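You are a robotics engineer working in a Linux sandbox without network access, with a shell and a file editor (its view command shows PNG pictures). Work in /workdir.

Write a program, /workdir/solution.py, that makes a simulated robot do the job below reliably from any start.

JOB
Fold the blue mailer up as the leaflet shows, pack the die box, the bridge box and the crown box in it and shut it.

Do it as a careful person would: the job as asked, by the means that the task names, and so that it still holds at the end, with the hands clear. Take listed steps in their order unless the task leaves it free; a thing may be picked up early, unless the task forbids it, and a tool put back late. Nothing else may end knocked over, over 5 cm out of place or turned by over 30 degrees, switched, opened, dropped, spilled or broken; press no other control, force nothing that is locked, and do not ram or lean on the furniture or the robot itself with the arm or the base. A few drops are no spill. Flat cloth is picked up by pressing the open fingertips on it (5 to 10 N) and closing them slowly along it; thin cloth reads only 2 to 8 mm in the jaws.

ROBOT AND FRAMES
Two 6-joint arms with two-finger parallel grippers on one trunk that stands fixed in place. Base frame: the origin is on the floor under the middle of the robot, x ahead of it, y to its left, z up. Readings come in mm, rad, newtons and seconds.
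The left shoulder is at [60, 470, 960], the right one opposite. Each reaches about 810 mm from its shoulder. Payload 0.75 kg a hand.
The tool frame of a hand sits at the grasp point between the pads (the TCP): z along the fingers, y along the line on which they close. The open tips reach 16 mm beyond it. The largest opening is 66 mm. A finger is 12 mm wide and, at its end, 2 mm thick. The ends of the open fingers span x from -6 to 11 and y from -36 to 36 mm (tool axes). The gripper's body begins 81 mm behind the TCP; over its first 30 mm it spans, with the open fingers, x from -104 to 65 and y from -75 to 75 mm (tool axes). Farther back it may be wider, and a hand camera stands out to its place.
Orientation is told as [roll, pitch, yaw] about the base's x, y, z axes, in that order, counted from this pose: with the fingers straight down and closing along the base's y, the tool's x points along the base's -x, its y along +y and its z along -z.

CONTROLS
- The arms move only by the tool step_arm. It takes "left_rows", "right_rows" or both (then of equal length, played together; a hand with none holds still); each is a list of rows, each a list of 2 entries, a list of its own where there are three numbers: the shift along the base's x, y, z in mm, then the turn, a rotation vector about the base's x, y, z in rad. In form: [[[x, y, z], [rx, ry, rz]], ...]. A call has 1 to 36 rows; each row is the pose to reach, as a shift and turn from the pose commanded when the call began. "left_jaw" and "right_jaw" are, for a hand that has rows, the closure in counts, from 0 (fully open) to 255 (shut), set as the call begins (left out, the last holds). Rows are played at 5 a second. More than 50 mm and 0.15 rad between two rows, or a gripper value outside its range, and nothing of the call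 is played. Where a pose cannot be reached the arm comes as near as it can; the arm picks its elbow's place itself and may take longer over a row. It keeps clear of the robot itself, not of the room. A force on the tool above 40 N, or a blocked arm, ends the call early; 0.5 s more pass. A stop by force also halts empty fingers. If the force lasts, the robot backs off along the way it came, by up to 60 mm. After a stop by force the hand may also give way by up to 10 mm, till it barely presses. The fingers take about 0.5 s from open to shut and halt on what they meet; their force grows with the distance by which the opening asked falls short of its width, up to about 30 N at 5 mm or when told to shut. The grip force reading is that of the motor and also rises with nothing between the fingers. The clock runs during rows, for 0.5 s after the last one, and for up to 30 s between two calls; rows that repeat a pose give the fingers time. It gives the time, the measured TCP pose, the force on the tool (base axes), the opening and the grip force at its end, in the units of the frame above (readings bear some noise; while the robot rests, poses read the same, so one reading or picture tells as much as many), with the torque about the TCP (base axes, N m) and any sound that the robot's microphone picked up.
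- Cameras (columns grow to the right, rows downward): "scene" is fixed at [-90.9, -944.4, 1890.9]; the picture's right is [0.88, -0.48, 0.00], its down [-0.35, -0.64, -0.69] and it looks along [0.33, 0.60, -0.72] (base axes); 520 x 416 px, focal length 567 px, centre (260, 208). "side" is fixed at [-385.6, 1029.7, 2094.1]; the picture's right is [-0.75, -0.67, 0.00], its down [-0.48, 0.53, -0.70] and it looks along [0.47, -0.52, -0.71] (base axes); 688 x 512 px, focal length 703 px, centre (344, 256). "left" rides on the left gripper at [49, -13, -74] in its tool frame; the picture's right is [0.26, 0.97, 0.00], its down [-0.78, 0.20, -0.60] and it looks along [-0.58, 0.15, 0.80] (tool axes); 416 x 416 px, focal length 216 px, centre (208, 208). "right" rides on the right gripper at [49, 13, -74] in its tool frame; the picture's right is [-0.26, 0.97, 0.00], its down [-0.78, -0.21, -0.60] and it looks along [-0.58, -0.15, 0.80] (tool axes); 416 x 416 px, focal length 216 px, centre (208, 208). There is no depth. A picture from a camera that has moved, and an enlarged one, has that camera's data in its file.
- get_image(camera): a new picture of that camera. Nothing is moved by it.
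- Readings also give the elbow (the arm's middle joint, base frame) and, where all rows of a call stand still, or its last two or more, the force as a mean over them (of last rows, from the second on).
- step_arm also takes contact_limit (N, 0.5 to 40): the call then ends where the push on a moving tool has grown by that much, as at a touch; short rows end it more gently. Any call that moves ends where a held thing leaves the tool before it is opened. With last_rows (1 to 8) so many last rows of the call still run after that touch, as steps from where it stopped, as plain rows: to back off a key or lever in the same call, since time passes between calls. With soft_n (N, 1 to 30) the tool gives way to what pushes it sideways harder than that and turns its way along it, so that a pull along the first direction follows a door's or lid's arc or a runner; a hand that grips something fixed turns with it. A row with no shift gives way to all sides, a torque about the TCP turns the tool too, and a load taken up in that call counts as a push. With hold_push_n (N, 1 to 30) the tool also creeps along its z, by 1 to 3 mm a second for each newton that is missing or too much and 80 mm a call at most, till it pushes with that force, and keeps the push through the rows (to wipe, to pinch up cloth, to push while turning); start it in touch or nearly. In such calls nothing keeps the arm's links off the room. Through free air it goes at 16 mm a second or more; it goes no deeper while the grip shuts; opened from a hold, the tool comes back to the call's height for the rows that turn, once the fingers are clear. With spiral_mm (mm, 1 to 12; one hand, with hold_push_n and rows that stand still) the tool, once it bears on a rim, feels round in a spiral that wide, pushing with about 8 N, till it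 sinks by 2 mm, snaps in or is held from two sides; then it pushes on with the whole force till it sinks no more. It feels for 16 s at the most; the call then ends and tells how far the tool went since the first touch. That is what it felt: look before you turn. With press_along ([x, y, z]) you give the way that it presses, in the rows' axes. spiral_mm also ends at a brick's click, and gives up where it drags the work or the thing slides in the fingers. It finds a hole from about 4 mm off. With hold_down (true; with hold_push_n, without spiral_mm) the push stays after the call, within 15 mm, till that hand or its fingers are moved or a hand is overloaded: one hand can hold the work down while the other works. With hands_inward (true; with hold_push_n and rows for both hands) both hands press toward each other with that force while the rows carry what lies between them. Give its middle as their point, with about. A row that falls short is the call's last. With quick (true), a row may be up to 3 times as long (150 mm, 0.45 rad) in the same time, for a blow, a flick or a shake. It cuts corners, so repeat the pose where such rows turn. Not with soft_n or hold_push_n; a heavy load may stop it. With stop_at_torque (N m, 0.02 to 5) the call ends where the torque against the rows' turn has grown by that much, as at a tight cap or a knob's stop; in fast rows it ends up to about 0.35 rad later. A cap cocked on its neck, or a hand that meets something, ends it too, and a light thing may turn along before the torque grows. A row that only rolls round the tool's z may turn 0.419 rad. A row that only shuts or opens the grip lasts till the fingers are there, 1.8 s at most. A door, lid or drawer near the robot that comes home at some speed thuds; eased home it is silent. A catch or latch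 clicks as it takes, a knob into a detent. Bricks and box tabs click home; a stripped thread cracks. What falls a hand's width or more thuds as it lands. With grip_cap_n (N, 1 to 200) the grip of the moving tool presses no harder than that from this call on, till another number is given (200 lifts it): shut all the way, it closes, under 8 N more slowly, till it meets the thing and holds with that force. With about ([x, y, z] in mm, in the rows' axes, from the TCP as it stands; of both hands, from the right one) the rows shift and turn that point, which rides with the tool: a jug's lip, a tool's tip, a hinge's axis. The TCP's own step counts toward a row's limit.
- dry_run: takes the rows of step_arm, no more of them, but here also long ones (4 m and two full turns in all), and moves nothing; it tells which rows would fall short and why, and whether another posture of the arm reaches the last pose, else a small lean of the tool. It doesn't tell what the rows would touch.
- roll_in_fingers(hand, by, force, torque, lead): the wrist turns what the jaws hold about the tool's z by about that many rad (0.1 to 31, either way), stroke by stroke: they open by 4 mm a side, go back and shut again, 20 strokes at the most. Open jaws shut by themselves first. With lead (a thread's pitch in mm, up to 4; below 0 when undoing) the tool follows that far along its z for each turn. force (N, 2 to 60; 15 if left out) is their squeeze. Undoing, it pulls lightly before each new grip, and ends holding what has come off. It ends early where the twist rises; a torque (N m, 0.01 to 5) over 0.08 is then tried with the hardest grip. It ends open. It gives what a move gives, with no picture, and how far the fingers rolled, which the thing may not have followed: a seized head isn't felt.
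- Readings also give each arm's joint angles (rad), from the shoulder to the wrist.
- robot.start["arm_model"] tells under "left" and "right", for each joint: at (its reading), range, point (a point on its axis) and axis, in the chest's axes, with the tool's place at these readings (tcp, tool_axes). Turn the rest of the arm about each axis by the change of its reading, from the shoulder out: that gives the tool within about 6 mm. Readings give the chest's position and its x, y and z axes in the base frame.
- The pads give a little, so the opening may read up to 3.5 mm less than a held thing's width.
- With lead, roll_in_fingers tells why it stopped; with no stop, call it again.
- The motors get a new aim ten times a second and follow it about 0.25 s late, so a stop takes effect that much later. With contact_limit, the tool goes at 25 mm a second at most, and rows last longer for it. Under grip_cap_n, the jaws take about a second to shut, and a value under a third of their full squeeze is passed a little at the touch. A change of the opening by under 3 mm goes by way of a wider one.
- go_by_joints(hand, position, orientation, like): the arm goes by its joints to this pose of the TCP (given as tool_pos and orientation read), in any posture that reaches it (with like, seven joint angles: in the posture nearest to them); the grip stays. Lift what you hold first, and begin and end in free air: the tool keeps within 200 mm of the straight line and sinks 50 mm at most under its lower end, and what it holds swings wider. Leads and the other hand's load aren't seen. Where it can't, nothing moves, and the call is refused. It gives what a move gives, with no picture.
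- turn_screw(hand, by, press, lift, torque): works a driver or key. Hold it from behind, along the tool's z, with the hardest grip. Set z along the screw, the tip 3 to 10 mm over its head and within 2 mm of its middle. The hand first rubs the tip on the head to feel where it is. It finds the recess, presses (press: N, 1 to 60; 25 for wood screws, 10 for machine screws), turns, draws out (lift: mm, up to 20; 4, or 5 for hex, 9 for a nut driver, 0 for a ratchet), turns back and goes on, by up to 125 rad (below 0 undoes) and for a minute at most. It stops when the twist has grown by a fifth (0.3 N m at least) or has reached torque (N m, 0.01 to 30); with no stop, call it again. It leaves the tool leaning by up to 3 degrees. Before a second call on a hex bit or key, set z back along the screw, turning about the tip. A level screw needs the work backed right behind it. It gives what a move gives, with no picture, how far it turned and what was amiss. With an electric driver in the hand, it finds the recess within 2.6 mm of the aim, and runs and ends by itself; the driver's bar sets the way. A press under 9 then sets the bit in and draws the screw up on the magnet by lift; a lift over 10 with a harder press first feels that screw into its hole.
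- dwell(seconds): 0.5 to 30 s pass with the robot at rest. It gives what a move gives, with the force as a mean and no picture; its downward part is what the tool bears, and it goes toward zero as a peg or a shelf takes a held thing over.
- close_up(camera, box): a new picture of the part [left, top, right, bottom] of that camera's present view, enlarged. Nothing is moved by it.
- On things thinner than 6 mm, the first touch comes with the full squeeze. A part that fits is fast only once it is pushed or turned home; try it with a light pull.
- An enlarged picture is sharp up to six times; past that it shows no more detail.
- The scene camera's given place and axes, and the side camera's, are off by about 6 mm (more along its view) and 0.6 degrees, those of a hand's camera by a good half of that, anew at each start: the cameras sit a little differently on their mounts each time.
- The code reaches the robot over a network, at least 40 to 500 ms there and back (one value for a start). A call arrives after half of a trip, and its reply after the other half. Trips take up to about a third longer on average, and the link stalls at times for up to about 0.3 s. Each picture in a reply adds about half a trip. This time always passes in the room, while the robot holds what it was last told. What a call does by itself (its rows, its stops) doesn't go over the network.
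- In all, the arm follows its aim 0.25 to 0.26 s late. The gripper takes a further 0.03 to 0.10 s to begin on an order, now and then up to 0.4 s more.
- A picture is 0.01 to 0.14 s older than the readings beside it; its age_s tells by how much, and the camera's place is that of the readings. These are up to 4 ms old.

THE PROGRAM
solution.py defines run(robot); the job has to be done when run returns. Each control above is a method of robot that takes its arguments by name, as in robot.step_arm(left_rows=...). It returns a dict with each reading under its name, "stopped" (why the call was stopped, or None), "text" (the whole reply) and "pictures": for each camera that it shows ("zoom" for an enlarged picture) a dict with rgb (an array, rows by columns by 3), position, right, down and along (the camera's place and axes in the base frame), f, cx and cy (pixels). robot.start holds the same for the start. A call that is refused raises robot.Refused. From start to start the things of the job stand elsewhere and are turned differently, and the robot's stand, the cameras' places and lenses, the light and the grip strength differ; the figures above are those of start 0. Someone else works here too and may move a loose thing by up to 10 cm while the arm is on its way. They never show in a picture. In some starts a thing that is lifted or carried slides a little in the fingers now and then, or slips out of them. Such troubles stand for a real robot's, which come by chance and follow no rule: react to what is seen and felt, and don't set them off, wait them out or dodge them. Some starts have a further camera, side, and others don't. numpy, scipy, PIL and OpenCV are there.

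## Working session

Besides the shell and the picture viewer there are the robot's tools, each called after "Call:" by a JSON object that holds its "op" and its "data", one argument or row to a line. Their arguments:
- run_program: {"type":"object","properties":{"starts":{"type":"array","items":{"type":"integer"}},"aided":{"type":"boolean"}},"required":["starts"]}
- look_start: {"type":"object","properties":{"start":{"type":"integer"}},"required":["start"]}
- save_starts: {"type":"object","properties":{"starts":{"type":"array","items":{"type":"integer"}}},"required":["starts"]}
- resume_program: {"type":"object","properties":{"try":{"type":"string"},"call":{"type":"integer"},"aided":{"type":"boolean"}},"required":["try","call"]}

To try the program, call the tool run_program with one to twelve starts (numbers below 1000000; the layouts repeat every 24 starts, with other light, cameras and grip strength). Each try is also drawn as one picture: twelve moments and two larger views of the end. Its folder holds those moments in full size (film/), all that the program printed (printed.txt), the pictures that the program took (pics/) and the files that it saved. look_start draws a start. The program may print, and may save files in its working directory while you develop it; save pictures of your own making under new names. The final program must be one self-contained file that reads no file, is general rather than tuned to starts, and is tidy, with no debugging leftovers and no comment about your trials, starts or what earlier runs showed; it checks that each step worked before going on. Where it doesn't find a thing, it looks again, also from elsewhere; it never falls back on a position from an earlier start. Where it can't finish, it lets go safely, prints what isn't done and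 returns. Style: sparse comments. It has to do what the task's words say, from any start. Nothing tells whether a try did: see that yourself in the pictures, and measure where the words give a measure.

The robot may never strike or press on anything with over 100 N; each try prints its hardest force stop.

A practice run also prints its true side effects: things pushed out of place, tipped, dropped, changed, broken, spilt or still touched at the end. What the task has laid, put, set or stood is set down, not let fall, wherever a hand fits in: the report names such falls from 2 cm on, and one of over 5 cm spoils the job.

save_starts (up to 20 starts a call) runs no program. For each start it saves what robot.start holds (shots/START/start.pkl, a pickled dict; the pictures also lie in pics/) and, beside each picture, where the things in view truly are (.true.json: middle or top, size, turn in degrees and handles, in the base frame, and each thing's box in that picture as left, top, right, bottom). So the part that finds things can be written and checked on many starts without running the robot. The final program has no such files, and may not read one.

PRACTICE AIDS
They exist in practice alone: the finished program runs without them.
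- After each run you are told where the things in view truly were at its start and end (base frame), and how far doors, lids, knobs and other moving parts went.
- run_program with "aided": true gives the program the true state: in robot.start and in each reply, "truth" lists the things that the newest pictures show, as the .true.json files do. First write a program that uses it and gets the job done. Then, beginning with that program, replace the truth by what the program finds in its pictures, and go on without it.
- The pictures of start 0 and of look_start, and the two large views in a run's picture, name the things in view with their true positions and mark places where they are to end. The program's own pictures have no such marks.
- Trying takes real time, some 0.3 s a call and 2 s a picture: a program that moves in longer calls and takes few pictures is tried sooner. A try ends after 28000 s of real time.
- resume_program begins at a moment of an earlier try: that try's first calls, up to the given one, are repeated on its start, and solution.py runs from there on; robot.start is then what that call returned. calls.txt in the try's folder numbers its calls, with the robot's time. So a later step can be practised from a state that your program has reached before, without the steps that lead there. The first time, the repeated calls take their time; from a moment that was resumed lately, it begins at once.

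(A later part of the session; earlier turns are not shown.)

```bash
cd /workdir && cat src/pack.py
```

```text
# ---------------------------------------------------------------- packing
SEATS = {'die box': (4, 37), 'bridge box': (28, -30), 'crown box': (-17, -25)}


class Packer(Folder):
    def inside(self, p):
        u, v, _ = np.abs(self.mailer.local(p))
        return u < HALF_U and v < HALF_V

    def floor(self, name, p):
        """The point under p on which this block would stand."""
        board = self.blocks.get('board')
        if name == 'board':
            height = 0
        elif self.inside(p):
            height = CARD
        else:
            height = KINDS['board'][0][2] * (not board or board.gap(p[None]) < 0)
        return np.r_[p[:2], TABLE + height]

    def notice(self, name, views, near, radius):
        block = spot(name, views, self.floor(name, near), radius)
        if block and block.p[2] != self.floor(name, block.p)[2]:
            block = spot(name, views, self.floor(name, block.p), 12) or block
        if block:
            before = self.blocks.get(name, block).yaw
            alike = np.pi / 2 if block.size[0] == block.size[1] else np.pi
            self.blocks[name] = Block(name, block.p, before + (block.yaw - before + alike / 2) % alike - alike / 2)
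            self.spotted(self.blocks[name])
            return self.blocks[name]

    def sights(self, centre):
        """Pictures of a part of the table: from the fixed cameras, then from the right hand, from place after place."""
        yield [self.fixed_view(name, centre, 260) for name in self.trusted]
        arm = self.right
        for turned, (x, y) in itertools.product((0, 45), ((0, 0), (100, 0), (-100, 0), (0, 110), (0, -110))):
            target = centre + [x, y, 0]
            pose = self.viewpoint(arm, pointing(bearing(target - arm.shoulder) + turned, 80), target, 300, PAST_FINGERS)
            if not self.hindrance(arm, [pose], OPEN, margin=20):
                self.travel(arm, *pose, OPEN)
                yield [self.hand_view(arm)]

    def find(self, name, near, radius=330):
        for views in self.sights(near):
            if self.notice(name, views, near, radius):
                return self.blocks[name]
        raise Trouble(f'the {name} was not found')

    def grasp_pose(self, box, spin, lean, tilt=0):
        """Fingers on both sides of the box's first dimension; they lean along its sides, and tilt across them."""
        heading = np.degrees(box.yaw) + 90 + spin
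        R = turn(np.radians(tilt) * np.array([cos(heading), sin(heading), 0])) @ pointing(heading, 90 - lean)
        return box.p + (4 + abs(sin(tilt)) * 22) * UP + sole(R), R

    def seat_pose(self, box, grasp, lean, tilt):
        """The hand's pose that sets the box down in its place, and by how many degrees the box then slants.

        The hand leans away from the lid, and tilts away from the nearer side."""
        m, (u, v) = self.mailer, SEATS[box.name]
        R = turn(np.radians(tilt) * np.sign(v) * m.R[:, 0]) @ pointing(np.degrees(m.yaw) + 180, 90 + lean)
        p0, R0 = self.grasp_pose(box, *grasp[:2])
        axes = R @ R0.T @ box.R
        foot = m.at(u, v, CARD / 2) + np.abs(axes[2, :2]) @ box.size[:2] / 2 * UP
        return foot + R @ R0.T @ (p0 - box.p), R, np.degrees(np.arccos(min(1, axes[2, 2])))

    def grasps(self, arm, box):
        spins = (0, 90, 180, 270) if box.size[0] == box.size[1] else (0, 180)
        for spin, lean in itertools.product(spins, range(-36, 41, 4)):
            for tilt in (0, 4, -4, 8, -8):
                p, R = self.grasp_pose(box, spin, lean, tilt)
                if arm.room([(p, R), (p - 50 * R[:, 2], R), (p + 30 * UP, R)]) > 0.02:
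                    yield spin, lean, tilt
                    break

    def handling(self, arm, box):
        """The clear grasp and the clear way to set the box down that slant it least."""
        @functools.cache
        def can_take(grasp):
            return not self.hindrance(arm, [self.grasp_pose(box, *grasp)], OPEN, [box.name, 'board'], margin=2)

        def can_set(grasp, seat, margin):
            p, R, _ = self.seat_pose(box, grasp, *seat)
            return not self.hindrance(arm, [(p + k * UP, R) for k in (0, 35, 75)], box.size[0] + 7, BOXES, margin=margin)

        grasps = [(1.5 * abs(grasp[2]) + 0.15 * abs(grasp[1]) + arm.swing(self.grasp_pose(box, *grasp)[1]), grasp)
                  for grasp in self.grasps(arm, box)]
        for margin in 3.5, 1.5:
            seats = [seat for seat in itertools.product(range(0, 33, 4), (3, 8, 12, 15)) if can_set((0, -seat[0]), seat, margin)]
            pairs = [(rank + self.seat_pose(box, grasp, *seat)[2], grasp, seat) for rank, grasp in grasps for seat in seats]
            for _, grasp, seat in sorted(pairs):
                if can_take(grasp) and can_set(grasp, seat, margin - 1):
                    return grasp, seat
        raise NoWay(f'the {box.name} is out of reach')

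    def pick(self, arm, name):
        box = self.blocks[name]
        for _ in range(5):
            grasp, seat = self.handling(arm, box)
            p, R = self.grasp_pose(box, *grasp)
            self.travel(arm, p - 50 * R[:, 2], R, OPEN, 50)
            self.settle(arm, within=2)
            aimed, box = box, self.notice(name, [self.hand_view(arm)], box.p, 130) or self.find(name, box.p)
            if arm.swing(R) < 0.01 and np.linalg.norm(arm.aim[0] - p) < 55 and np.abs(box.top - aimed.top).max() < 12:
                break
        else:
            raise Trouble(f'the {name} kept moving')
        p, R = self.grasp_pose(box, *grasp)
        print('   grasp', grasp, 'seat', seat, 'slant', round(self.seat_pose(box, grasp, *seat)[2]))
        self.move({arm: [(p - 26 * R[:, 2], R)]}, speed=70)
        self.settle(arm)
        self.move({arm: [(p, R)]}, speed=50)
        self.grip(arm, 0)
        self.glimpse('gripped', arm)
        if abs(arm.width - box.size[0] + 1) > 4:
            raise Trouble(f'the grasp missed the {name}')
        del self.blocks[name]
        self.move({arm: [self.over(arm, p, R, 45)]}, speed=70)
        return box, grasp, seat

    def pack(self, arm, name):
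        """Takes a box round the front of the lid and sets it down inside."""
        near = self.blocks[name].p if name in self.blocks else self.find(name, self.mailer.at(0, -150, 0)).p
        self.stand_back(self.other(arm))
        try:
            box, grasp, seat = self.pick(arm, name)
            p, R, _ = self.seat_pose(box, grasp, *seat)
            self.travel(arm, self.mailer.at(-35, -180, 50), R, arm.width, 45)
            self.travel(arm, p + 80 * UP, R, arm.width)
            near = p
            self.look(None, shift=4)
            p, R, _ = self.seat_pose(box, grasp, *seat)
            self.move({arm: [(p + 75 * UP, R), (p + 55 * UP, R)]}, speed=70)
            self.settle(arm, within=1.5)
            self.move({arm: [(p + 8 * UP, R), (p - UP, R, -2 * UP)]}, speed=45)
            self.glimpse('set', arm)
            self.grip(arm, box.size[0] + 7)
            self.move({arm: [(p + 5 * UP, R), (p + 75 * UP, R)]}, speed=70)
            self.grip(arm, OPEN)
        except NoWay:
            raise
        except Trouble as trouble:
            print(f'the {name} was not packed: {trouble}')
            self.grip(arm, OPEN)
            self.move({arm: [self.over(arm, arm.p, arm.R, 85)]}, speed=70)
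        self.notice(name, [self.hand_view(arm)], near, 70) or self.find(name, near)
```

```bash
cd /workdir && cat src/task.py
```

```text
# ---------------------------------------------------------------- the job
BRACES = (0, -20), (0, -60), (0, -110), (0, -195), (-40, -210)
NUDGES = np.array([(0, 0, 0), (7, 0, 0), (-9, 0, 0), (0, -12, 0), (0, 12, 0), (0, 0, 0.07), (0, 0, -0.07)])


class Job(Mover):
    def __init__(self, robot):
        super().__init__(robot)
        self.tries, self.cramped, self.station = collections.Counter(), False, None

    def survey(self):
        """Finds the boxes, their board and the table's bounds."""
        centre, seen = np.array([480, -110, TABLE]), []
        for views in self.sights(centre):
            seen += views
            for name in set(BOXES) - set(self.blocks):
                self.notice(name, views, centre, 330)
            if len(self.blocks) == len(BOXES) and len(seen) > len(self.trusted):
                break
        else:
            raise Trouble('the boxes were not all found')
        middle = np.mean([block.p for block in self.blocks.values()], 0)
        self.notice('board', seen, middle, 40) or self.find('board', middle, 60)
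        self.lay_out(*table_edges(seen, self.mailer)[::2])

    def lay_out(self, near, right):
        """Chooses where the mailer is to lie (x, y, yaw) for each part of the work."""
        self.near, self.right_edge, self.home = near, right, self.blocks['board']
        print('bounds', near, right)
        x = np.clip(near + 100, 362, 382)
        self.places = {'flat': (406, 150, 0.14), 'sides': (x, 120 - 0.25 * (x - 368), 0.09),
                       'right lock': (360, 100, 0.09), 'packing': (366, 58, 0.15), 'lid': (362, 130, 0.08)}

    @property
    def place(self):
        return self.places[self.station] + NUDGES[max(0, self.tries[self.station] - 1) % len(NUDGES)]

    def astray(self, shift, twist):
        x, y, yaw = self.place
        return np.linalg.norm(self.mailer.p[:2] - [x, y]) > shift or abs(self.mailer.yaw - yaw) > np.radians(twist)

    def achieved(self, part, seen):
        if seen:
            self.done.add(part)
        return part in self.done

    def locked(self, s):
        return self.mailer['outer', s] > 80 and self.mailer['top', s] + self.mailer['inner', s] > 165

    def fasten(self, s):
        self.fast.update({(kind, s): angle for kind, angle in
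                          dict(outer=89.5, top=85, inner=95, front_ear=89.5, back_ear=89.5).items()})

    def clearing(self):
        """Each stage gives its next step, as a name, an action and its arguments, or nothing once it is done."""
        (x, y, yaw), board = self.places['sides'], self.blocks['board']
        awkward = self.awkward([Mailer(*self.places['flat']), Mailer(x - 6, y - 8, yaw)])

        def fault(z, yaw):
            normal = np.exp(1j * yaw) * np.sign(((flat(self.home.p) - z) * np.exp(-1j * yaw)).real)
            stranded = (self.displaced(z, yaw) > 14) & ~self.can_touch(z - 46 * normal, normal, 28)
            overhang = np.maximum(0, -self.inland(rim(z, yaw))).mean(-1)
            return 3 * awkward(z, yaw) + 0.1 * self.displaced(z, yaw) + 40 * stranded + overhang

        name = 'push the board aside'
        if not self.achieved(name, awkward(*board.spot) < 6 or self.tries[name] == 6):
            return name, self.push_board, self.left, fault

    def tidying(self):
        if 'board moved' in self.done and self.displaced(*self.blocks['board'].spot) > 14:
            return 'push the board back', self.push_board, self.left, lambda z, yaw: 2 * self.displaced(z, yaw)

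    def creasing(self):
        m, arm, self.station = self.mailer, self.left, 'flat'
        if m['back'] > 15:
            return
        flat = max(abs(m['front_ear', s]) for s in (1, -1)) < 20
        if m[HANDLE] < 11:
            return 'raise the left back ear', self.flip, arm, HANDLE, [(84, 137.3)]
        if m[HANDLE] < 79:
            return 'fold the left back ear', self.sweep, arm, HANDLE, 84, 137.3, BRACES, 176
        if m['front_ear', -1] > -45 and self.astray(20, 7):
            return 'bring the blank into place', self.shift, arm, *self.place
        if m['inner', 1] < 29 and m['front'] < 11:
            return 'raise the left inner wall', self.flip, arm, ('inner', 1), [(0, 223.2)]
        if m['front'] < 11:
            return 'raise the front wall', self.flip, arm, 'front', [(-121.5, v) for v in (25, -25, -50)]
        if m['front'] < 61 and flat:
            return 'fold the front wall', self.sweep, arm, 'front', -121.5, 30, [(45, -60), (40, -75), (30, -110), (20, -135)], 149
        if m['front_ear', 1] < 66:
            return 'fold the left front ear', self.twist_ear, arm, 1, 160, [(10, -195)]
        if m['front_ear', -1] > -45:
            return 'prop the front wall on its right ear', self.twist_ear, arm, -1, -135, [(40, -200)]
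        self.station = 'sides'
        if self.astray(10, 4):
            return 'move the blank between the hands', self.shift, arm, *self.place
        return 'fold the back wall', self.raise_back, arm

    def closing(self, arm, s):
        side = arm.name
        if not self.locked(s):
            return f'lock the {side} side', self.lock, arm, s
        return f'press the {side} side home', self.seat, arm, s

    def left_side(self):
        m, arm, self.station = self.mailer, self.left, 'sides'
        if self.achieved('left side', ('pressed', 1) in self.done and self.locked(1)):
            return self.fasten(1)
        if not self.locked(1):
            if not self.holder:
                if self.astray(18, 7):
                    return 'move the blank between the hands', self.shift, arm, *self.place
                return 'take the back wall again', self.raise_back, arm
            if m['outer', 1] < 33:
                return 'fold the left outer wall', self.hook, arm, 1
            if m['back'] < 80:
                return 'stand the back wall up', self.lean_back, self.right, 87
            if m['top', 1] < 30:
                return 'fold the left wall top', self.crimp, arm, 1
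        return self.closing(arm, 1)

    def held_by(self, arm):
        """The step that gets the front wall into this hand, or frees both hands."""
        if self.holder and self.holder is not arm:
            return 'let go of the mailer', self.release, self.holder, *self.place
        if arm and not self.holder:
            if self.astray(22, 9):
                return f'bring the mailer into place for the {self.station}', self.shift, self.left, *self.place
            return f'steady the mailer from the {arm.name}', self.steady, arm, *self.place

    def right_side(self):
        m, arm = self.mailer, self.right
        if self.achieved('right side', ('pressed', -1) in self.done and self.locked(-1)):
            self.fast.update(front=84, back=84)
            return self.fasten(-1)
        if 'right side folded' in self.done:
            self.station = 'right lock'
        if step := self.held_by(self.left):
            return step
        if not self.locked(-1):
            for ear in ('back_ear', 'front_ear'):
                if m[ear, -1] < 75:
                    return f"fold the right {ear.replace('_', ' ')}", self.push_round, arm, (ear, -1)
            if min(m['outer', -1], m['top', -1]) < 28:
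                return 'fold the right side', self.overturn, arm, -1
            self.done.add('right side folded')
            self.station = 'right lock'
            if self.astray(9, 5) and self.tries['draw the mailer to the right hand'] < 2:
                return 'draw the mailer to the right hand', self.bring, self.left, *self.place
        return self.closing(arm, -1)

    def packing(self):
        self.station = 'packing'
        for name in BOXES:
            if not self.achieved(name, name in self.blocks and self.inside(self.blocks[name].p)):
                if step := self.held_by(None):
                    return step
                if self.astray(18, 8):
                    return 'bring the mailer to the boxes', self.shift, self.left, *self.place
                return f'pack the {name}', self.pack, self.right, name

    def shutting(self):
        m, self.station = self.mailer, 'lid'
        for name in BOXES:
            self.blocks.pop(name, None)
        if self.achieved('lid', 'lid pressed' in self.done and m['lid'] + m['back'] > 168):
            return
        if m['lid'] > 78:
            return 'press the lid home', self.press_lid, self.left
        if m['tuck'] < 30:
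            return self.held_by(self.left) or ('fold the tuck flap', self.fold_tuck, self.right)
        for arm in self.right, self.left:
            if m['wing', arm.side] < 82:
                return self.held_by(self.other(arm)) or (f'fold the {arm.name} wing', self.push_round, arm, ('wing', arm.side))
        if step := self.held_by(None):
            return step
        if self.astray(25, 10):
            return 'bring the mailer back into place', self.shift, self.left, *self.place
        return 'shut the lid', self.shut, self.left

    def next_step(self):
        for stage in self.clearing, self.creasing, self.left_side, self.right_side, self.packing, self.shutting, self.tidying:
            if step := stage():
                if self.cramped:
                    return self.held_by(None) or (f'make room to {step[0]}', self.shift, self.left, *self.place)
                return step

    def advance(self, name, action, arm, *arguments):
        """Does a step and looks at what came of it."""
        self.tries[name] += 1
        if self.tries[name] > (12 if action in (self.release, self.push_board) else 6):
            raise Trouble(f'could not {name}')
        print(name)
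        self.touched, self.cramped = [], self.cramped and action == self.release
        before, holder = self.mailer.copy(), self.holder
        try:
            moved, shift = action(arm, *arguments), 6
            spread = 0.1 if self.guesses else 0.45 if action == self.shut else 0.22
        except Trouble as trouble:
            print(f'could not {name}: {trouble}')
            self.cramped = isinstance(trouble, NoWay) and action != self.shift and self.mailer[HANDLE] > 50
            self.tries[self.station] += isinstance(trouble, NoWay)
            self.get_clear(*(hand for hand in self.arms if not (hand is holder is self.holder and hand.width > 0.7)))
            bent = [crease for crease in NAMES if abs(self.mailer[crease] - before[crease]) > 8]
            self.guesses = [{}, {crease: before[crease] for crease in bent}] if bent else []
            moved, shift, spread = {crease: self.mailer[crease] for crease in {*self.touched, *bent}}, 12, 0.4
        if action != self.pack:
            self.look(self.other(self.holder) if self.holder else arm, moved, shift, spread)

    def prepare(self):
        self.find_blank()
        self.calibrate()
        self.park(*self.arms)
        self.calibrate_fixed()
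        self.survey()
        self.look(self.left)

    def work(self):
        while step := self.next_step():
            self.advance(*step)
        for arm in self.arms:
            self.stand_back(arm)
```

```bash
cd /workdir && sed -n 1,400p src/job.py
```

```text
# ---------------------------------------------------------------- reaching
def behind(p, R, push, width):
    """The hand's pose that puts the end of the rear finger, as seen along push, at p."""
    return p + R[:, 1] * np.sign(R[:, 1] @ push) * width / 2, R


def sole(R):
    """How far a fingertip's lowest corner lies under its middle."""
    return (5 * abs(R[2, 0]) + 2.2 * abs(R[2, 1])) * UP


def leaning(arm, push, back=(0,), aside=(0,)):
    """Tool axes that close along push, with their rank: leaning back and to the left by these angles, best first."""
    level = np.cross(UP, push)
    axes = [(abs(a - back[0]) + 0.3 * abs(b - aside[0]), turn(-np.radians(a) * level) @ turn(-np.radians(b) * push)
             @ pointing(bearing(push), 90, roll)) for a in back for b in aside for roll in (90, -90)]
    return [(rank + arm.swing(R), R) for rank, R in axes]


def on_platform(p, R):
    points = hand_points(p, R, OPEN)
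    return ((points[:, 0] < 205) & (points[:, 2] < 848)).any()


def flatwise(heading, roll):
    """Tool axes, in a flat panel's axes, with the fingers on both its faces."""
    return pointing(heading, 0, 90 + roll)


HOLDING = 14
ANY_SIDE = (0, 10, -10, 20, -20, 30, -30, 38, -38)


class Reacher(Watcher):
    def __init__(self, robot):
        super().__init__(robot)
        self.blocks, self.holder, self.touched, self.done, self.fast = {}, None, [], set(), {}
        self.guesses = []

    def other(self, arm):
        return self.right if arm is self.left else self.left

    def hindrance(self, arm, poses, width, touch=(), alone=False, margin=4, mailer=None):
        """What is in the way of these poses, if anything. The fingers may touch the panels named."""
        if arm.room(poses) < 0:
            return 'the joints'
        other = self.other(arm)
        others = hand_points(*other.aim, other.width)
        mailer = mailer or self.mailer
        card, raised = mailer.cloud(), mailer.cloud(touch)
        raised = raised[raised[:, 2] > TABLE + 5]
        things = np.vstack([card[:0]] + [block.top for name, block in self.blocks.items() if name not in touch])
        for p, R, *_ in poses:
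            body = p + BODY @ R.T
            if body[:, 2].min() < TABLE + 8:
                return 'the table'
            if on_platform(p, R):
                return 'the platform'
            if not alone and min(body_gap(others, p, R), finger_gap(others, p, R, width)) < 22:
                return 'the other hand'
            if body_gap(card, p, R) < margin + 2 or finger_gap(raised, p, R, width) < margin:
                return 'the card'
            if min(body_gap(things, p, R), finger_gap(things, p, R, width)) < margin:
                return 'another thing'

    def over(self, arm, p, R, height):
        p = np.r_[p[:2], max(p[2], TABLE + height)]
        while arm.joints(p, R)[2] < arm.LOW[2] + 0.05:
            p = p + 5 * unit((arm.shoulder - p) * [1, 1, 0])
        for _ in range(8):
            R = arm.pose(np.clip(arm.joints(p, R), arm.LOW + 0.03, arm.HIGH - 0.03))[1]
        return p, R

    def travel(self, arm, p, R, width, lowest=0):
        """Up, across by the lowest clear way, and down to the pose."""
        self.let_go(arm, 0)
        self.resync(arm)
        shares = np.linspace(0, 1, 14)
        for margin, height, straight in itertools.product((10, 2), (25, 50, 90, 130, 180, 250), (True, False)):
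            a, b = (arm.joints(*self.over(arm, *end, max(height, lowest))) for end in (arm.aim, (p, R)))
            way = [arm.between(a, b, t) if straight else arm.pose(a + t * (b - a)) for t in shares]
            if not self.hindrance(arm, way, max(width, arm.width), margin=margin):
                break
        else:
            raise NoWay(f'the {arm.name} hand has no clear way')
        start, *way = way[::13] if straight else way
        if abs(width - arm.width) < 3:
            return self.move({arm: [start, *way, (p, R)]})
        self.move({arm: [start]})
        self.move({arm: [*way, (p, R)]}, jaws={arm: width})

    def resync(self, arm):
        """A stop leaves the commanded pose unknown, which shows as a lasting lag; in free air a jump mends that."""
        lag = np.abs(arm.q - arm.goal)[2:] / [0.022, 0.016, 0.014, 0.02]
        if lag.max() > 1 and arm.aim[0][2] > TABLE + 70 and not self.hindrance(arm, [arm.aim], arm.width, margin=15):
            print('   resync', arm.name, lag)
            with contextlib.suppress(self.robot.Refused):
                self.jump(arm, *arm.aim)

    def let_go(self, arm, rise=30):
        p, R = arm.aim
        if arm.force.any() or rise:
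            self.move({arm: [(p, R), (p + rise * unit(0.2 * UP - R[:, 2]), R)]})

    def stand_back(self, arm):
        p = np.r_[360, self.mailer.p[1] + 270 * arm.side, TABLE + 150]
        if np.linalg.norm(arm.aim[0] - p) > 20:
            self.travel(arm, p, pointing(-60 * arm.side, 75), arm.width)

    def ease_off(self, arm):
        """Lifts a hand that only pressed the card down, and takes it out of the other one's way."""
        if arm is not self.holder and arm.force.any():
            with contextlib.suppress(NoWay):
                self.stand_back(arm)

    def overlook(self, arm, turned=0):
        """Takes the open hand to where its camera has the whole mailer before it."""
        for distance, dip, heading in itertools.product((220, 270, 330), (85, 70), (75, 95, 55)):
            pose = self.viewpoint(arm, pointing(-(heading + turned) * arm.side, dip), self.mailer.at(0, 10 * arm.side, 30), distance)
            if not self.hindrance(arm, [pose], OPEN, margin=25):
                with contextlib.suppress(NoWay):
                    return self.travel(arm, *pose, OPEN)

    def get_clear(self, *arms):
        """After a mishap: the hands let go and draw back the way their fingers point."""
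        if self.holder in arms:
            self.holder = None
        for arm in arms:
            if arm.force.any() or finger_gap(self.mailer.cloud(), arm.p, arm.R, arm.width) < 25:
                p, R = arm.p, arm.R
                self.move({arm: [(p + 2 * UP, R)]}, jaws={arm: min(OPEN, arm.width + 18)}, rest=2, grip_cap_n=200)
                self.move({arm: [self.over(arm, p - 55 * R[:, 2], R, p[2] - TABLE + 30)]}, speed=70)

    def look(self, arm, moved=None, shift=6, spread=0.22):
        """Finds anew how the mailer lies; moved: the angles that some creases are now thought to have."""
        guesses = [self.mailer.folded({**(moved or {}), **guess, **self.fast}) for guess in self.guesses or [{}]]
        self.mailer, self.guesses = guesses[0], []
        sigma = unsure(shift, shift / 2, creases=2)
        sigma[[5 + INDEX[name] for name in moved or ()]] = spread
        sigma[[5 + INDEX[name] for name in self.fast]] = 0.01

        def judge(m, views, lost):
            m, views = m.copy(), [copy.copy(view) for view in views]
            if lost:
                m = locate(m, views, m.yaw + np.radians(np.arange(-60, 61, 5)))[0]
            estimate(m, views, sigma)
            return agreement(m, views), m, views

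        for turned in (0, 30, -30):
            if arm:
                self.ease_off(self.other(arm))
                self.overlook(arm, turned)
            views = [self.fixed_view(name, self.mailer.at(40, 0, 50), 260) for name in self.trusted]
            views += [self.hand_view(hand) for hand in self.arms if hand is arm or not arm]
            for lost in (False, True):
                results = [judge(guess, views, lost) for guess in guesses]
                _, m, seen = max(results, key=lambda result: result[0])
                if len(results) > 1: print('   guesses', [round(r[0]) for r in results])
                self.saw(m, seen)
                if share_found(seen) > 0.4:
                    self.mailer = m
                    return m
        raise Trouble('the mailer was lost from sight')

    def press(self, arm, p, R, force=21):
        self.travel(arm, p + 8 * UP, R, HOLDING)
        self.move({arm: [(p, R), (p, R, -force * UP)]}, speed=40)

    def stances(self, arm, spots):
        """Poses, best first, in which both fingertips press on one of these spots of the flat card."""
        options = []
        for k, spot in enumerate(spots):
            p = self.mailer.at(*spot, CARD / 2)
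            if arm.force.any() and np.linalg.norm(p - arm.p) < 15:
                options.append((-9, arm.aim))
            for aside, dip, roll in itertools.product((-40, -20, 0, 20, 40), range(35, 91, 5), (0, -70, 70)):
                R = pointing(bearing(p - arm.shoulder) + aside, dip, roll)
                if arm.room([(p, R)]) > 0 and not on_platform(p - 30 * UP, R):
                    rank = 6 * k + abs(aside) / 5 + abs(dip - 65) / 3 + abs(roll) / 7
                    options.append((rank, (p + sole(R) + abs(R[2, 1]) * HOLDING / 2 * UP, R)))
        return [pose for _, pose in sorted(options, key=lambda option: option[0])
                if not self.hindrance(arm, [pose], HOLDING, alone=True)]

    def arrange(self, arm, options, plan, width, moved, spots=()):
        """Takes the best option whose plan (hand poses, the mailer's states) is clear and leaves the other hand room.

        Unless that hand holds the mailer, it is put to press on one of the spots, or stands back if there are none."""
        other, clear, self.touched = self.other(arm), {}, moved
        stays = self.holder is other
        stances = functools.cache(lambda: [other.aim] if stays else self.stances(other, spots) if spots else [None])
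        options = [option for _, option in sorted(options, key=lambda option: option[0])]

        def work(option):
            poses, states = plan(option)
            why = arm.room(poses) < 0 and 'the joints'
            for pose, m in zip(poses, states):
                why = why or self.hindrance(arm, [pose], width, moved, alone=True, mailer=m)
            self.why(why, poses)
            card = np.vstack([m.cloud() for m in states])[::2]
            return not why and (card[card[:, 2] > TABLE + 6], np.vstack([hand_points(*pose[:2], width) for pose in poses]))

        def gap(pose, card, hand):
            return min(min(body_gap(points, *pose), finger_gap(points, *pose, HOLDING)) + bonus
                       for points, bonus in ((card, 99 if stays else 18), (hand, 0)))

        for need in (35, 22):
            for k, option in enumerate(options):
                if k not in clear:
                    clear[k] = work(option)
                for stance in stances() if clear[k] else ():
                    if stance is None:
                        if gap(other.aim, *clear[k]) < 60:
                            self.stand_back(other)
                        self.let_go(other, 30 * other.force.any())
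                        return option
                    if gap(stance, *clear[k]) > need:
                        self.chosen(arm, plan(option)[0], stance, gap(stance, *clear[k]))
                        if spots and not (other.force.any() and np.allclose(stance[0], other.aim[0])):
                            if body_gap(hand_points(*arm.aim, arm.width), stance[0] + 40 * UP, stance[1]) < 70:
                                self.stand_back(arm)
                            self.press(other, *stance)
                        return option
        raise NoWay(f'the hands cannot get at the {moved[0]}')


# ---------------------------------------------------------------- folding
HANDLE = 'back_ear', 1
BASE_HOLDS = (15, -35), (15, -50), (0, -45), (15, -62), (0, -62)


class Folder(Reacher):
    def unpinch(self, arm, width=30, away=30):
        if arm is self.holder:
            self.holder = None
        self.grip(arm, width)
        p, R = arm.aim
        self.move({arm: [self.over(arm, p - away * R[:, 2], R, p[2] - TABLE + 0.8 * away)]}, speed=100)

    def bring(self, arm, *place):
        """Slides the mailer to this place with the hand that holds it."""
        (p, R), m, force = arm.aim, self.mailer, arm.force
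        states = self.slide(m, *place)
        poses = [(state.p + state.R @ m.R.T @ (p - m.p) + UP, state.R @ m.R.T @ R) for state in states]
        if self.hindrance(arm, poses[-1:], 6, NAMES, mailer=states[-1]):
            raise NoWay('the holding hand does not get there')
        self.move({arm: poses + [(poses[-1][0] - UP, poses[-1][1], force)]}, speed=50)
        self.mailer = states[-1]
        return {}

    def release(self, arm, *place):
        self.stand_back(self.other(arm))
        with contextlib.suppress(NoWay):
            self.bring(arm, *place)
        self.unpinch(arm)
        return {wall: min(84, self.mailer[wall]) for wall in ('front', 'back')}

    def take(self, arm, name, spots, headings, states, holds=(), touch=(), width=36, rolls=(0, 180)):
        """Pinches a panel at one of these spots; gives the poses that carry it through these states of the mailer.

        headings: ways that the fingers may point in the flat panel, best first."""
        def plan(option):
            spot, grasp = option
            poses = [(m.on(name, *spot), m.frames()[0][INDEX[name]] @ grasp) for m in states]
            line = spot - np.arange(80)[:, None] * grasp[:2, 2]
            depth = np.any([_inside(INDEX[n], line, 0.1) for n in (name, *touch)], 0).sum()
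            edge, R = self.mailer.on(name, *line[depth - 1]), poses[0][1]
            return [(edge + k * R[:, 2], R) for k in (-9, 0.6 * depth)] + poses, [self.mailer] * 2 + states

        options = [(10 * i + 4 * k + arm.swing(plan((spot, grasp))[0][0][1]), (spot, grasp))
                   for i, spot in enumerate(spots) for k, heading in enumerate(headings)
                   for grasp in (flatwise(heading, roll) for roll in rolls)]
        before, first, *poses = plan(self.arrange(arm, options, plan, 6, [name, *touch], holds))[0]
        self.travel(arm, *before, width)
        self.move({arm: [first, poses[0]]}, speed=70)
        self.settle(arm, within=2)
        self.grip(arm, 0)
        if arm.width < 0.7:
            raise Trouble(f'the pinch missed the {name}')
        return [(*pose, m) for pose, m in zip(poses, states)]

    def carry(self, arm, steps, speed=80):
        self.move({arm: [(p, R) for p, R, _ in steps]}, speed=speed)
        self.mailer = steps[-1][2].copy()
        self.probe_all(arm, self.mailer)

    def between(self, start, end, steps):
        """States of the mailer on the way from some crease angles to others."""
        return [self.mailer.folded({name: start.get(name, self.mailer[name]) * (1 - t) + end[name] * t for name in end})
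                for t in np.linspace(0, 1, steps + 1)]

    def slide(self, m, x, y, yaw):
        """States of the mailer on the way to another place."""
        states, spin = [], (yaw - m.yaw + np.pi) % (2 * np.pi) - np.pi
        for t, up in ((0, 0), (0.05, 2), (0.5, 2), (1, 2), (1, 0)):
            states.append(m.copy())
            states[-1].p, states[-1].R = m.p + np.r_[t * ([x, y] - m.p[:2]), up], turn(t * spin * UP) @ m.R
        return states

    def shift(self, arm, *place):
        """Slides the mailer to this place by its front wall or, while that is down, by its ear."""
        m = self.mailer
        if m['front'] > 50:
            states = self.slide(m.folded({'front': max(80, m['front'])}), *place)
            steps = self.take(arm, 'front', [(-101, v) for v in (25, -25, 45)], (0, -15, 15, -30, 30), states, (), width=30)
        else:
            steps = self.take(arm, HANDLE, [(95, 115)], (-90, -75, -105, -60, -120), self.slide(m, *place))
        self.carry(arm, steps)
        self.unpinch(arm)
        return {'front': m['front']}

    def twist_ear(self, arm, s, most, holds):
        """Pinches a front ear from above and turns it this far; it springs back about half of the way."""
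        ear, leaned, rest = ('front_ear', s), self.mailer['front'], 0.565 * (most - 14 * np.sign(most))
        states = self.between({'front': 88}, {'front': 88, ear: most}, 8)
        steps = self.take(arm, ear, [(-100, 123 * s)], (0, -15 * s, 15 * s), states, holds, ['front'], width=26)
        self.carry(arm, steps)
        self.carry(arm, [step for step in steps[::-1] if abs(step[2][ear] - most) < abs(rest - most) + 8])
        self.unpinch(arm, 16, 35)
        return {ear: rest, 'front': max(leaned, 80 * (most < 0))}

    def hook(self, arm, s):
        """Pinches a side by its inner wall and lifts the outer wall with it."""
        inner, top, outer = ('inner', s), ('top', s), ('outer', s)
        self.mailer[inner] = min(self.mailer[inner] + 20, max(self.mailer[inner], 55))
        for bent in (50, 38, 26):
            states = self.between({}, {outer: 4, inner: 80}, 2) + self.between({outer: 4, inner: 80}, {outer: 92, inner: bent}, 5)[1:]
            states.append(self.mailer.folded({outer: 47, inner: 42}))
            try:
                steps = self.take(arm, inner, [(0, 205 * s)], [-90 * s + k for k in ANY_SIDE], states, (),
                                  [top, ('front_ear', s), ('back_ear', s)], 58)
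            except NoWay:
                continue
            print('hook', bent)
            self.carry(arm, steps, 60)
            self.unpinch(arm)
            return {outer: 45, inner: 40}
        raise NoWay('the side wall is out of reach')

    def push_round(self, arm, flap):
        """Pushes a standing ear or wing round against its wall with the shut fingers."""
        m, (kind, s) = self.mailer, flap
        angles = np.r_[m[flap] - 18, np.linspace(m[flap], 176, int((176 - m[flap]) / 22) + 1)]
        rim, spot = EDGES[EDGES[:, 0] == INDEX[flap], 1:3], {'front_ear': -101, 'back_ear': 97, 'wing': 178}[kind]
        give = np.interp(angles, (m[flap], m[flap] + 20, 176), (0, 8, -11)) * (kind == 'wing')
        states = [m.folded({flap: angle, 'lid': m['lid'] + bend}) for angle, bend in zip(angles, give)]

        def plan(R):
            poses = []
            for state in states:
                axes, origin = (part[INDEX[flap]] for part in state.frames())
                p = origin + axes @ [spot, 122 * s, -CARD / 2 - 3]
                while finger_gap(origin + rim @ axes[:, :2].T, p, R, 0) < 1.5:
                    p = p - axes[:, 2]
                poses.append((p, R))
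            return poses, [m] + states[1:]

        if kind == 'front_ear':
            options = leaning(arm, m.R[:, 0], (0, 6, 12, 18), [s * k for k in (15, 25, 5, 35)])
        else:
            best = 65 if kind == 'back_ear' else 55
            options = [(abs(k - best) + abs(dip - 33) + abs(roll) / 20, pointing(np.degrees(m.yaw) - s * k, dip, roll))
                       for k in (35, 45, 55, 65, 75) for dip in (16, 22, 28, 35, 45) for roll in (0, 45, -45, 90, -90, 135, -135)]
        poses = plan(self.arrange(arm, options, plan, 0, [flap, PANELS[flap][0]]))[0]
        p, R = poses[0]
        self.travel(arm, p - 35 * R[:, 2], R, 0)
        self.move({arm: poses}, speed=60, rest=1)
        self.glimpse('pushed', arm, flap, 'lid', 'back')
        self.move({arm: poses[:-5:-1] + [(poses[-4][0] - 70 * R[:, 2], R)]}, speed=80)
        return {flap: 90}

    def steady(self, arm, *place):
        """Takes the mailer to this place by one end of its front wall, and keeps it there."""
        s, front = arm.side, 84 if self.mailer['outer', -1] > 80 else 87
        states = self.slide(self.mailer.folded({'front': front}), *place)
        self.carry(arm, self.take(arm, 'front', [(-102, 54 * s), (-101, 48 * s)], [-s * k for k in (30, 40, 20, 10)], states, (),
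                                  width=26, rolls=[90 + 90 * s]))
        p, R = arm.aim
        self.move({arm: [(p - UP, R, -6 * UP)]})
        self.holder = arm
        return {'front': front}

    def fold_tuck(self, arm):
        """Folds the tuck flap no further than it has to go: its spring is what keeps the lid shut."""
        s, states = arm.side, self.between({}, {'lid': -4, 'tuck': 95}, 6)
        steps = self.take(arm, 'tuck', [(258, 58 * s)], [-s * k for k in (90, 100, 80, 110, 70)], states, width=40)
        self.carry(arm, steps)
        self.glimpse('tuck', arm, 'tuck', 'lid', 'back')
        self.carry(arm, steps[:2:-1])
        self.unpinch(arm, 24, 40)
        return {'tuck': 47, 'lid': 0}

    def pin(self, arm):
        """Holds the mailer down by the ridge of a side, clear of the wing."""
        m, s = self.mailer, arm.side

        def plan(R):
            p = m.at(0, 83.5 * s, WALL + 1.5) + sole(R)
            return [(p + 10 * UP, R), (p - UP, R)], [m, m]

        options = leaning(arm, -s * m.R[:, 1], (38, 32, 45, 55), (0, 10, -10, 20, -20))
```

```bash
cd /workdir && sed -n 400,730p src/job.py
```

```text
        options = leaning(arm, -s * m.R[:, 1], (38, 32, 45, 55), (0, 10, -10, 20, -20))
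        above, on = plan(self.arrange(arm, options, plan, 0, [(k, s) for k in ('outer', 'top', 'inner', 'front_ear', 'back_ear', 'wing')]))[0]
        self.travel(arm, *above, 0)
        self.settle(arm)
        self.move({arm: [(*on, -4 * UP), (*on, -12 * UP)]}, speed=20)
        self.holder = arm

    def shut(self, arm):
        """The front finger leads the tuck flap in behind the front wall; then the rear one presses the lid down."""
        self.pin(self.other(arm))
        m, back = self.mailer, self.mailer.R[:, 0]
        level, start = 180 - m['back'], m['lid']
        way = [(start, m['tuck'] - 22), (start, m['tuck']), (start + 4, 66)]
        way += [(level - gape, tuck) for gape, tuck in ((78, 74), (66, 77), (55, 83), (45, 93), (38, 102), (29, 101), (22, 97)) if level - gape > start + 8]
        states = [m.folded({'lid': lid, 'tuck': tuck}) for lid, tuck in way]

        def plan(R):
            poses = []
            for state in states:
                tip = state.on('tuck', 231.3 + 43, 10, -CARD / 2)
                axes, origin = (part[INDEX['lid']] for part in state.frames())
                for lean in range(0, 30, 2):
                    pose = behind(tip + sole(R), turn(np.radians(lean) * np.cross(back, UP)) @ R, back, OPEN)
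                    if (origin - (2 * pose[0] - tip - 2 * sole(R))) @ axes[:, 2] > CARD / 2:
                        break
                poses.append(pose)
            poses.append(behind(m.at(-50, 10, WALL + 5) + sole(R), turn(np.radians(-3) * np.cross(back, UP)) @ R, back, OPEN))
            return poses, [m] + states[1:] + [m.folded({'lid': level - 3, 'tuck': 85})]

        options = leaning(arm, back, (0,), (0, 8, -8, 16))
        poses = plan(self.arrange(arm, options, plan, OPEN, ['tuck', 'lid', 'front']))[0]
        self.travel(arm, *poses[0], OPEN)
        push = 3 * back - 1.5 * UP
        self.move({arm: poses[1:-5] + [(*pose, push) for pose in poses[-5:-3]]}, speed=50)
        self.glimpse('entry', arm, 'lid', 'tuck')
        self.settle(arm, within=1.5)
        self.glimpse('settled', arm, 'lid', 'tuck')
        for pose in poses[-3:-1]:
            self.move({arm: [(*pose, push)]}, speed=30)
            self.glimpse('in', arm, 'lid', 'tuck')
        self.move({arm: [(*poses[-1], -4 * UP)]}, speed=30)
        self.glimpse('down', arm, 'lid', 'tuck')
        p, R = poses[-1]
        self.move({arm: [(p + 10 * UP, R), (p + 150 * UP - 50 * back, R)]}, speed=100)
        self.glimpse('free', arm, 'lid', 'tuck')
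        self.let_go(self.holder)
        self.stand_back(self.holder)
        self.holder = None
        return {'lid': level - 3, 'tuck': 85}

    def press_lid(self, arm):
        m = self.mailer
        R = pointing(bearing(m.p - arm.shoulder), 80)
        self.press(arm, m.at(-25, 0, WALL) + sole(R), R, 6)
        self.glimpse('press', arm, 'lid', 'tuck', 'front', 'back')
        self.let_go(arm, 40)
        self.done.add('lid pressed')
        return {'lid': 180 - m['back']}

    def raise_back(self, arm):
        """One hand raises the back wall by its ear; the other takes it over, stands it up and keeps it so."""
        other = self.other(arm)
        if self.mailer['back'] > 30:
            with contextlib.suppress(NoWay):
                self.take_back(other)
                return self.lean_back(other, 68)
        for most, ear in itertools.product((84, 78, 72, 66), (80, 72)):
            try:
                self.carry(arm, self.take(arm, HANDLE, [(99, 116)], (-105, -115, -125, -135, -145),
                                          self.between({HANDLE: ear}, {'back': most, HANDLE: ear}, 6), BASE_HOLDS))
                break
            except NoWay:
                continue
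        else:
            raise NoWay('the back ear is out of reach')
        p, R = arm.aim
        self.move({arm: [(p - UP, R, -4 * UP)]})
        self.holder = arm
        self.glimpse('raised', arm, 'back', 'front', HANDLE)
        self.take_back(other)
        self.glimpse('taken', other, 'back', 'front', HANDLE)
        self.unpinch(arm)
        return {**self.lean_back(other, 68), HANDLE: 84}

    def take_back(self, arm):
        states = [self.mailer.folded({'back': a}) for a in (self.mailer['back'], 68, 87)]
        p, R, m = self.take(arm, 'back', [(u, -74) for u in (92, 98, 104)], (112, 118, 124, 106), states, (),
                            [('back_ear', -1), ('wing', -1)])[0]
        axes, origin = (part[INDEX['back']] for part in m.frames())
        self.holder, self.grasp = arm, ((p - origin) @ axes, axes.T @ R)

    def lean_back(self, arm, degrees):
        """Sets the angle of the pinched back wall, and presses the mailer down by it."""
        poses = []
        for m in self.between({}, {'back': degrees}, 2)[1:]:
            axes, origin = (part[INDEX['back']] for part in m.frames())
            poses.append((origin + axes @ self.grasp[0] - UP, axes @ self.grasp[1], -6 * axes[:, 0]))
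        self.move({arm: poses}, speed=50)
        return {'back': degrees}

    def overturn(self, arm, s):
        """While the other hand tips the mailer, one finger gets under a side; it pushes that up and over the ears."""
        m, other, inward = self.mailer, self.other(arm), -s * self.mailer.R[:, 1]
        inner, top, outer = ('inner', s), ('top', s), ('outer', s)
        tip, foot = turn(np.radians(7) * s * m.R[:, 0]), m.at(0, -s * HALF_V, 0)
        tipped = m.copy()
        tipped.p, tipped.R = foot + tip @ (m.p - foot), tip @ m.R
        way = [(a, 0, 0) for a in (24, 40, 57, 74, 90)] + [(90, b, 0) for b in (22, 45, 68, 88)] + [(90, 88, c) for c in (20, 40, 58)]
        states = [tipped] * 2 + [m.folded({outer: a, top: b, inner: c}) for a, b, c in way]

        def plan(R):
            along, poses = unit(R[:, 2] - m.R[:, 0] * (R[:, 2] @ m.R[:, 0])), []
            for k, state in enumerate(states):
                edge, crease = (state.on(inner, -8, v * s, -CARD / 2) for v in (223.2, 160.25))
                p = edge + (30 if k < 4 else 22) * min(along, unit(crease - edge), key=lambda way: way @ inward)
                poses.append(behind(p + sole(R) - 12 * (k == 0) * inward, R, inward, OPEN if k < 4 else 20))
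            return poses, states

        options = leaning(arm, inward, (28, 24, 20, 16), [s * -k for k in (12, 18, 6, 25, 0)])
        poses = plan(self.arrange(arm, options, plan, 20, [inner, top, outer, ('front_ear', s), ('back_ear', s)]))[0]
        (p, R), down = other.aim, other.force
        self.travel(arm, poses[0][0] - 45 * poses[0][1][:, 2], poses[0][1], OPEN)
        self.move({other: [(p, R), (foot + tip @ (p - foot) + 2 * UP, tip @ R)]}, speed=40)
        self.glimpse('tipped', arm, outer, top, inner); self.peek('tipped', keep=True, hands=[arm])
        self.move({arm: poses[:2]}, speed=60)
        self.move({arm: poses[2:4], other: [(p, R), (p, R, -12 * UP)]}, speed=50)
        self.glimpse('under', arm, outer, top, inner)
        for part in poses[4:7], poses[7:9], poses[9:11], poses[11:12], poses[12:13], poses[13:]:
            self.move({arm: part}, speed=50, jaws={arm: 20})
            self.glimpse('over', arm, outer, top, inner)
        self.move({arm: poses[-2:3:-1] + [(poses[4][0] - 40 * inward + 20 * UP, poses[4][1])], other: [(p, R, down)]}, speed=80)
        return {outer: 45, top: 45, inner: 27}

    def shove(self, arm, s, way, reach, width, ending):
        """Plans to push a side inward with the leading fingertip, this far from the inner wall's crease.

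        way: angles of the side's three creases; ending: further places of that fingertip, from the wall's foot,
        each with the hand's lean and opening."""
        m, inward = self.mailer, -s * self.mailer.R[:, 1]
        inner, top, outer = ('inner', s), ('top', s), ('outer', s)
        states = [m.folded({outer: a, top: b, inner: c}) for a, b, c in way[:1] + way]

        def lead(p, R, width=width):
            return behind(p + sole(R), R, -inward, width) if width else (p + sole(R) - 5 * inward, R)

        def tilted(R, degrees):
            return turn(np.radians(degrees) * np.cross(inward, UP)) @ R

        def plan(R):
            poses = []
            for k, state in enumerate(states):
                lean = tilted(R, np.interp(k, (2, 5), (10, 0)))
                tip, edge = (state.on(inner, -6, v * s, -CARD / 2) for v in (160.25 + reach, 223))
                face = lean[:, 2] - 0.43 * inward
                if edge[2] > tip[2]:
                    tip = min(tip, edge + (tip[2] - edge[2]) / face[2] * face, key=lambda p: p @ inward)
                poses.append(lead(tip - (1 + 12 * (k == 0)) * inward, lean))
            poses += [lead(m.at(-6, s * (HALF_V - v), w), tilted(R, lean), opening) for v, w, lean, opening in ending]
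            return poses, states + [m.folded({outer: 88, top: 45, inner: 55})] * len(ending)

        if width:
            options = leaning(arm, inward, (2, 5), [s * -k for k in (12, 18, 6, 25, 0, 32)])
        else:
            options = leaning(arm, m.R[:, 0], (10, 16, 4, 22, 28), [s * k for k in (3, 8, -2)])
        poses = plan(self.arrange(arm, options, plan, width, [inner, top, outer, ('front_ear', s), ('back_ear', s)]))[0]
        self.travel(arm, *poses[0], width)
        self.settle(arm, within=2)
        return poses[1:]

    def crimp(self, arm, s):
        """Folds the narrow top of a side, by pressing beside its ridge while the outer wall stands at its stop."""
        m, inward = self.mailer, -s * self.mailer.R[:, 1]
        inner, top, outer = ('inner', s), ('top', s), ('outer', s)
        way = [(m[outer] + t * (90 - m[outer]), m[top], m[inner] + 2 * t) for t in (0, 0.25, 0.5, 0.75, 1)]
        way += [(90, max(6, m[top]), 64), (90, max(10, m[top]), 76)]
        poses = self.shove(arm, s, way, 8, 0, [(v, w, 0, 0) for v, w in ((10, 72.5), (12, 71), (13.5, 68.5), (14, 66), (14, 65))])
        self.move({arm: poses[:5]}, speed=60)
        self.glimpse('up', arm, outer, top, inner)
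        for pose, (push, press) in zip(poses[5:], ((1, 5), (3, 11), (6, 16), (6, 19), (3, 20), (1, 20), (0, 24))):
            self.move({arm: [(*pose, push * inward - press * UP)]}, speed=25)
            self.glimpse('crimp', arm, outer, top, inner)
        p, R = poses[-1]
        self.move({arm: [(p + 4 * UP, R), (p + 15 * UP - 15 * inward, R), (p + 30 * UP - 70 * inward, R)]}, speed=60)
        return {outer: 47, top: 48, inner: 36}

    def roll(self, arm, s):
        """Pushes a side over the ears, till the hand straddles the wall."""
        m = self.mailer
        inner, top, outer = ('inner', s), ('top', s), ('outer', s)
        way = [(m[outer] + t * (82 - m[outer]), m[top] + 6 * t, m[inner] + 6 * t) for t in (0, 0.33, 0.66, 1)]
        ending = [(35, 75, 18, OPEN), (45, 71, 18, 50), (48, 52, 11, 50), (47, 34, 6, 50), (27, 24, 0, 30), (18.5, 11, 0, 30)]
        poses = self.shove(arm, s, way, 36, OPEN, ending)
        for part, width in ((poses[:5], OPEN), (poses[5:6], 50), (poses[6:8], 50), (poses[8:], 30)):
            self.move({arm: part}, speed=50, jaws={arm: width})
            self.glimpse('roll', arm, outer, top, inner)
        self.settle(arm)

    def lock(self, arm, s):
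        """Squeezes the straddled wall shut and slides down it, which draws the tabs into their slots."""
        self.roll(arm, s)
        names = [(k, s) for k in ('outer', 'top', 'inner')] + ['front', 'back']
        p, R = arm.aim
        self.guesses = [dict(zip(names, angles)) for angles in ((90, 79, 101), (51, 48, 65))]
        with contextlib.suppress(Stopped):
            self.grip(arm, 17)
        with contextlib.suppress(Stopped):
            self.grip(arm, 0, grip_cap_n=200)
        self.glimpse('full', arm, *names)
        with contextlib.suppress(Stopped):
            self.grip(arm, 0, grip_cap_n=5)
            self.move({arm: [(p - 2 * UP, R, -13 * UP), (p - 6 * UP, R, -13 * UP)]}, speed=20, rest=1)
        self.glimpse('slid', arm, *names)
        self.move({arm: [(arm.p, R)]})
        self.grip(arm, 36, grip_cap_n=200)
        self.move({arm: [(p, R), (p - 80 * R[:, 2], R)]}, speed=80)
        self.glimpse('left', arm, *names)
        return self.guesses[0]

    def seat(self, arm, s):
        """Presses on a side's ridge till its tabs click."""
        m = self.mailer

        def plan(R):
            p = m.at(-6, 85 * s, WALL + 3) + sole(R)
            return [(p + 10 * UP, R), (p - 2 * UP, R)], [m, m]

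        options = leaning(arm, m.R[:, 0], (10, 16, 4, 22, 28), [s * k for k in (0, 8, -8, 16, -16)])
        above, on = plan(self.arrange(arm, options, plan, 0, [(k, s) for k in ('outer', 'top', 'inner', 'front_ear', 'back_ear')]))[0]
        self.travel(arm, *above, 0)
        self.settle(arm)
        self.move({arm: [(*on, -4 * UP), (*on, -22 * UP)]}, speed=20, rest=1)
        self.glimpse('seat', arm, ('top', s), 'front', 'back')
        self.let_go(arm)
        self.done.add(('pressed', s))
        return {('top', s): 86, ('inner', s): 94}

    def arc(self, name, u, v, degrees, w=0.0):
        """Where a point of the flat blank would be with that panel's crease at this angle."""
        return self.mailer.folded({name: degrees}).on(name, u, v, w)

    def outward(self, name):
        return self.mailer.R @ np.cross(UP, AXIS[INDEX[name]])

    def family(self, name):
        return [n for n, moves in zip(NAMES, MOVES[:, INDEX[name]]) if moves]

    def flip(self, arm, name, spots):
        """Raises a panel: one fingertip presses at its crease, the other closes on its edge, and the hand rocks over."""
        out, start = self.outward(name), self.mailer[name]
        depth = (self.mailer.at(*spots[0], 0) - self.mailer.at(*PIVOT[INDEX[name]])) @ out
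        span, away = min(OPEN, depth + 8), max(0, 3.5 - start / 4)

        def at(option, angle, width=span):
            R = turn(np.radians(angle) * np.cross(out, UP)) @ option[0]
            return behind(self.mailer.at(*option[1], CARD / 2) + (away - span) * out + sole(R), R, out, width)

        def plan(option):
            return ([at(option, t * option[2]) for t in (0, 0.5, 1)],
                    [self.mailer.folded({name: start + t * option[2]}) for t in (0, 0.5, 1)])

        def rock(*steps):
            return [(*at(option, angle, arm.width), -press * UP - push * out) for angle, press, push in steps]

        options = [(rank + 2 * k + 54 - most, (R, spot, most)) for rank, R in leaning(arm, -out, (2.4,), ANY_SIDE)
                   for k, spot in enumerate(spots) for most in (54, 46, 39, 33, 28)]
        option = self.arrange(arm, options, plan, span, self.family(name))
        p, R = at(option, 0)
        self.travel(arm, p + 7 * UP, R, span)
        for _ in range(3):
            self.settle(arm, within=0.8)
            self.move({arm: rock((0, 2, 0), (0, 23, 0))}, speed=30)
            tilt = 0
            for _ in range(4):
                # The inner fingertip has to bear the load, with the outer one just touching the table.
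                excess = -span * arm.R[2, 1] * np.sign(arm.R[:, 1] @ out) - 2.5
                print('     excess', round(excess, 1), round(tilt, 1))
                if excess < 0.3 and (excess > -0.3 or start >= 11):
                    break
                tilt += 1.2 * np.degrees(excess / span)
                self.move({arm: rock((tilt, 23, 0))})
            self.grip(arm, depth * cos(start) - 17, grip_cap_n=14)
            self.glimpse('shut', arm, name)
            lack = depth * cos(start) - arm.width
            if lack < 8:
                break
            # Either the outer fingertip stood on the card, or the inner one too far out.
            edge = (arm.p - self.mailer.at(*option[1], 0)) @ out + arm.width / 2 + depth * (1 - cos(start))
            self.mailer.p += (4 if lack > 15 else edge) * out
            self.move({arm: [(arm.p + 7 * UP, R)]}, speed=50)
            self.move({arm: [(at(option, 0)[0] + 7 * UP, R)]}, jaws={arm: span}, rest=2, grip_cap_n=200)
        else:
            raise Trouble(f'the fingers missed the edge of the {name}')
        # Jaws that are asked for little more cannot drag the inner fingertip far onto the panel.
        self.move({arm: rock((tilt, 23, 4), (8, 23, 4), (22, 20, 3))}, speed=45, jaws={arm: arm.width - 3.6})
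        self.glimpse('half', arm, name)
        self.move({arm: rock((28, 17, 1), (option[2], 10, 0))}, speed=45, jaws={arm: arm.width - 7})
        self.glimpse('flip', arm, name)
        with contextlib.suppress(Stopped):
            self.grip(arm, OPEN, grip_cap_n=200)
        p, R = arm.aim
        self.move({arm: [(p, R), (p + 12 * out + 8 * UP, R), (p + 20 * out + 55 * UP, R)]}, speed=80, jaws={arm: OPEN})
        self.guesses = [{name: 0.55 * (option[2] - 16) + 0.75 * start}, {name: start}]
        return self.guesses[0]

    def sweep(self, arm, name, u, v, spots, most, width=30):
        """Pushes a raised panel over by its edge with one finger behind it, and lets it come back."""
        out = self.outward(name)
        hinge = self.mailer.on(name, *np.where(AXIS[INDEX[name]][:2], (u, v), PIVOT[INDEX[name]][:2]))
        start = np.clip(22, self.mailer[name] - 10, self.mailer[name])
        gap = self.arc(name, u, v, start)[2] - TABLE - 3

        def at(R, angle, away=0.0, up=0.0):
            along = unit(R[:, 2] - np.cross(UP, out) * (R[:, 2] @ np.cross(UP, out)))
            inward = unit(hinge - self.arc(name, u, v, angle))
            depth = min(22, gap / abs(along[2]) + max(0, angle - 45) / 2)
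            p = self.arc(name, u, v, angle, -CARD / 2) + depth * (along if along @ out > inward @ out else inward)
            return behind(p + sole(R) + away * out + up * UP, R, -out, width)

        def plan(R):
            angles = np.linspace(start, most, 5)
            return [at(R, a, 9 * (a == start)) for a in angles], [self.mailer.folded({name: a}) for a in angles]

        leans = (25, 30, 20, 15, 10) if start < 22 else (15, 20, 10, 25, 5)
        R = self.arrange(arm, leaning(arm, -out, leans, ANY_SIDE), plan, width, self.family(name), spots)
        self.travel(arm, *at(R, start, 9), width)
        way = [at(R, start, 2)] + [at(R, a) for a in np.r_[np.arange(start + 8, most, 12), most, most]]
        way += [at(R, a) for a in np.linspace(most, 0.45 * most, 6)] + [at(R, 0.42 * most, 5, 35)]
        self.move({arm: way}, speed=70)
        return {name: 0.53 * most - 8}
```

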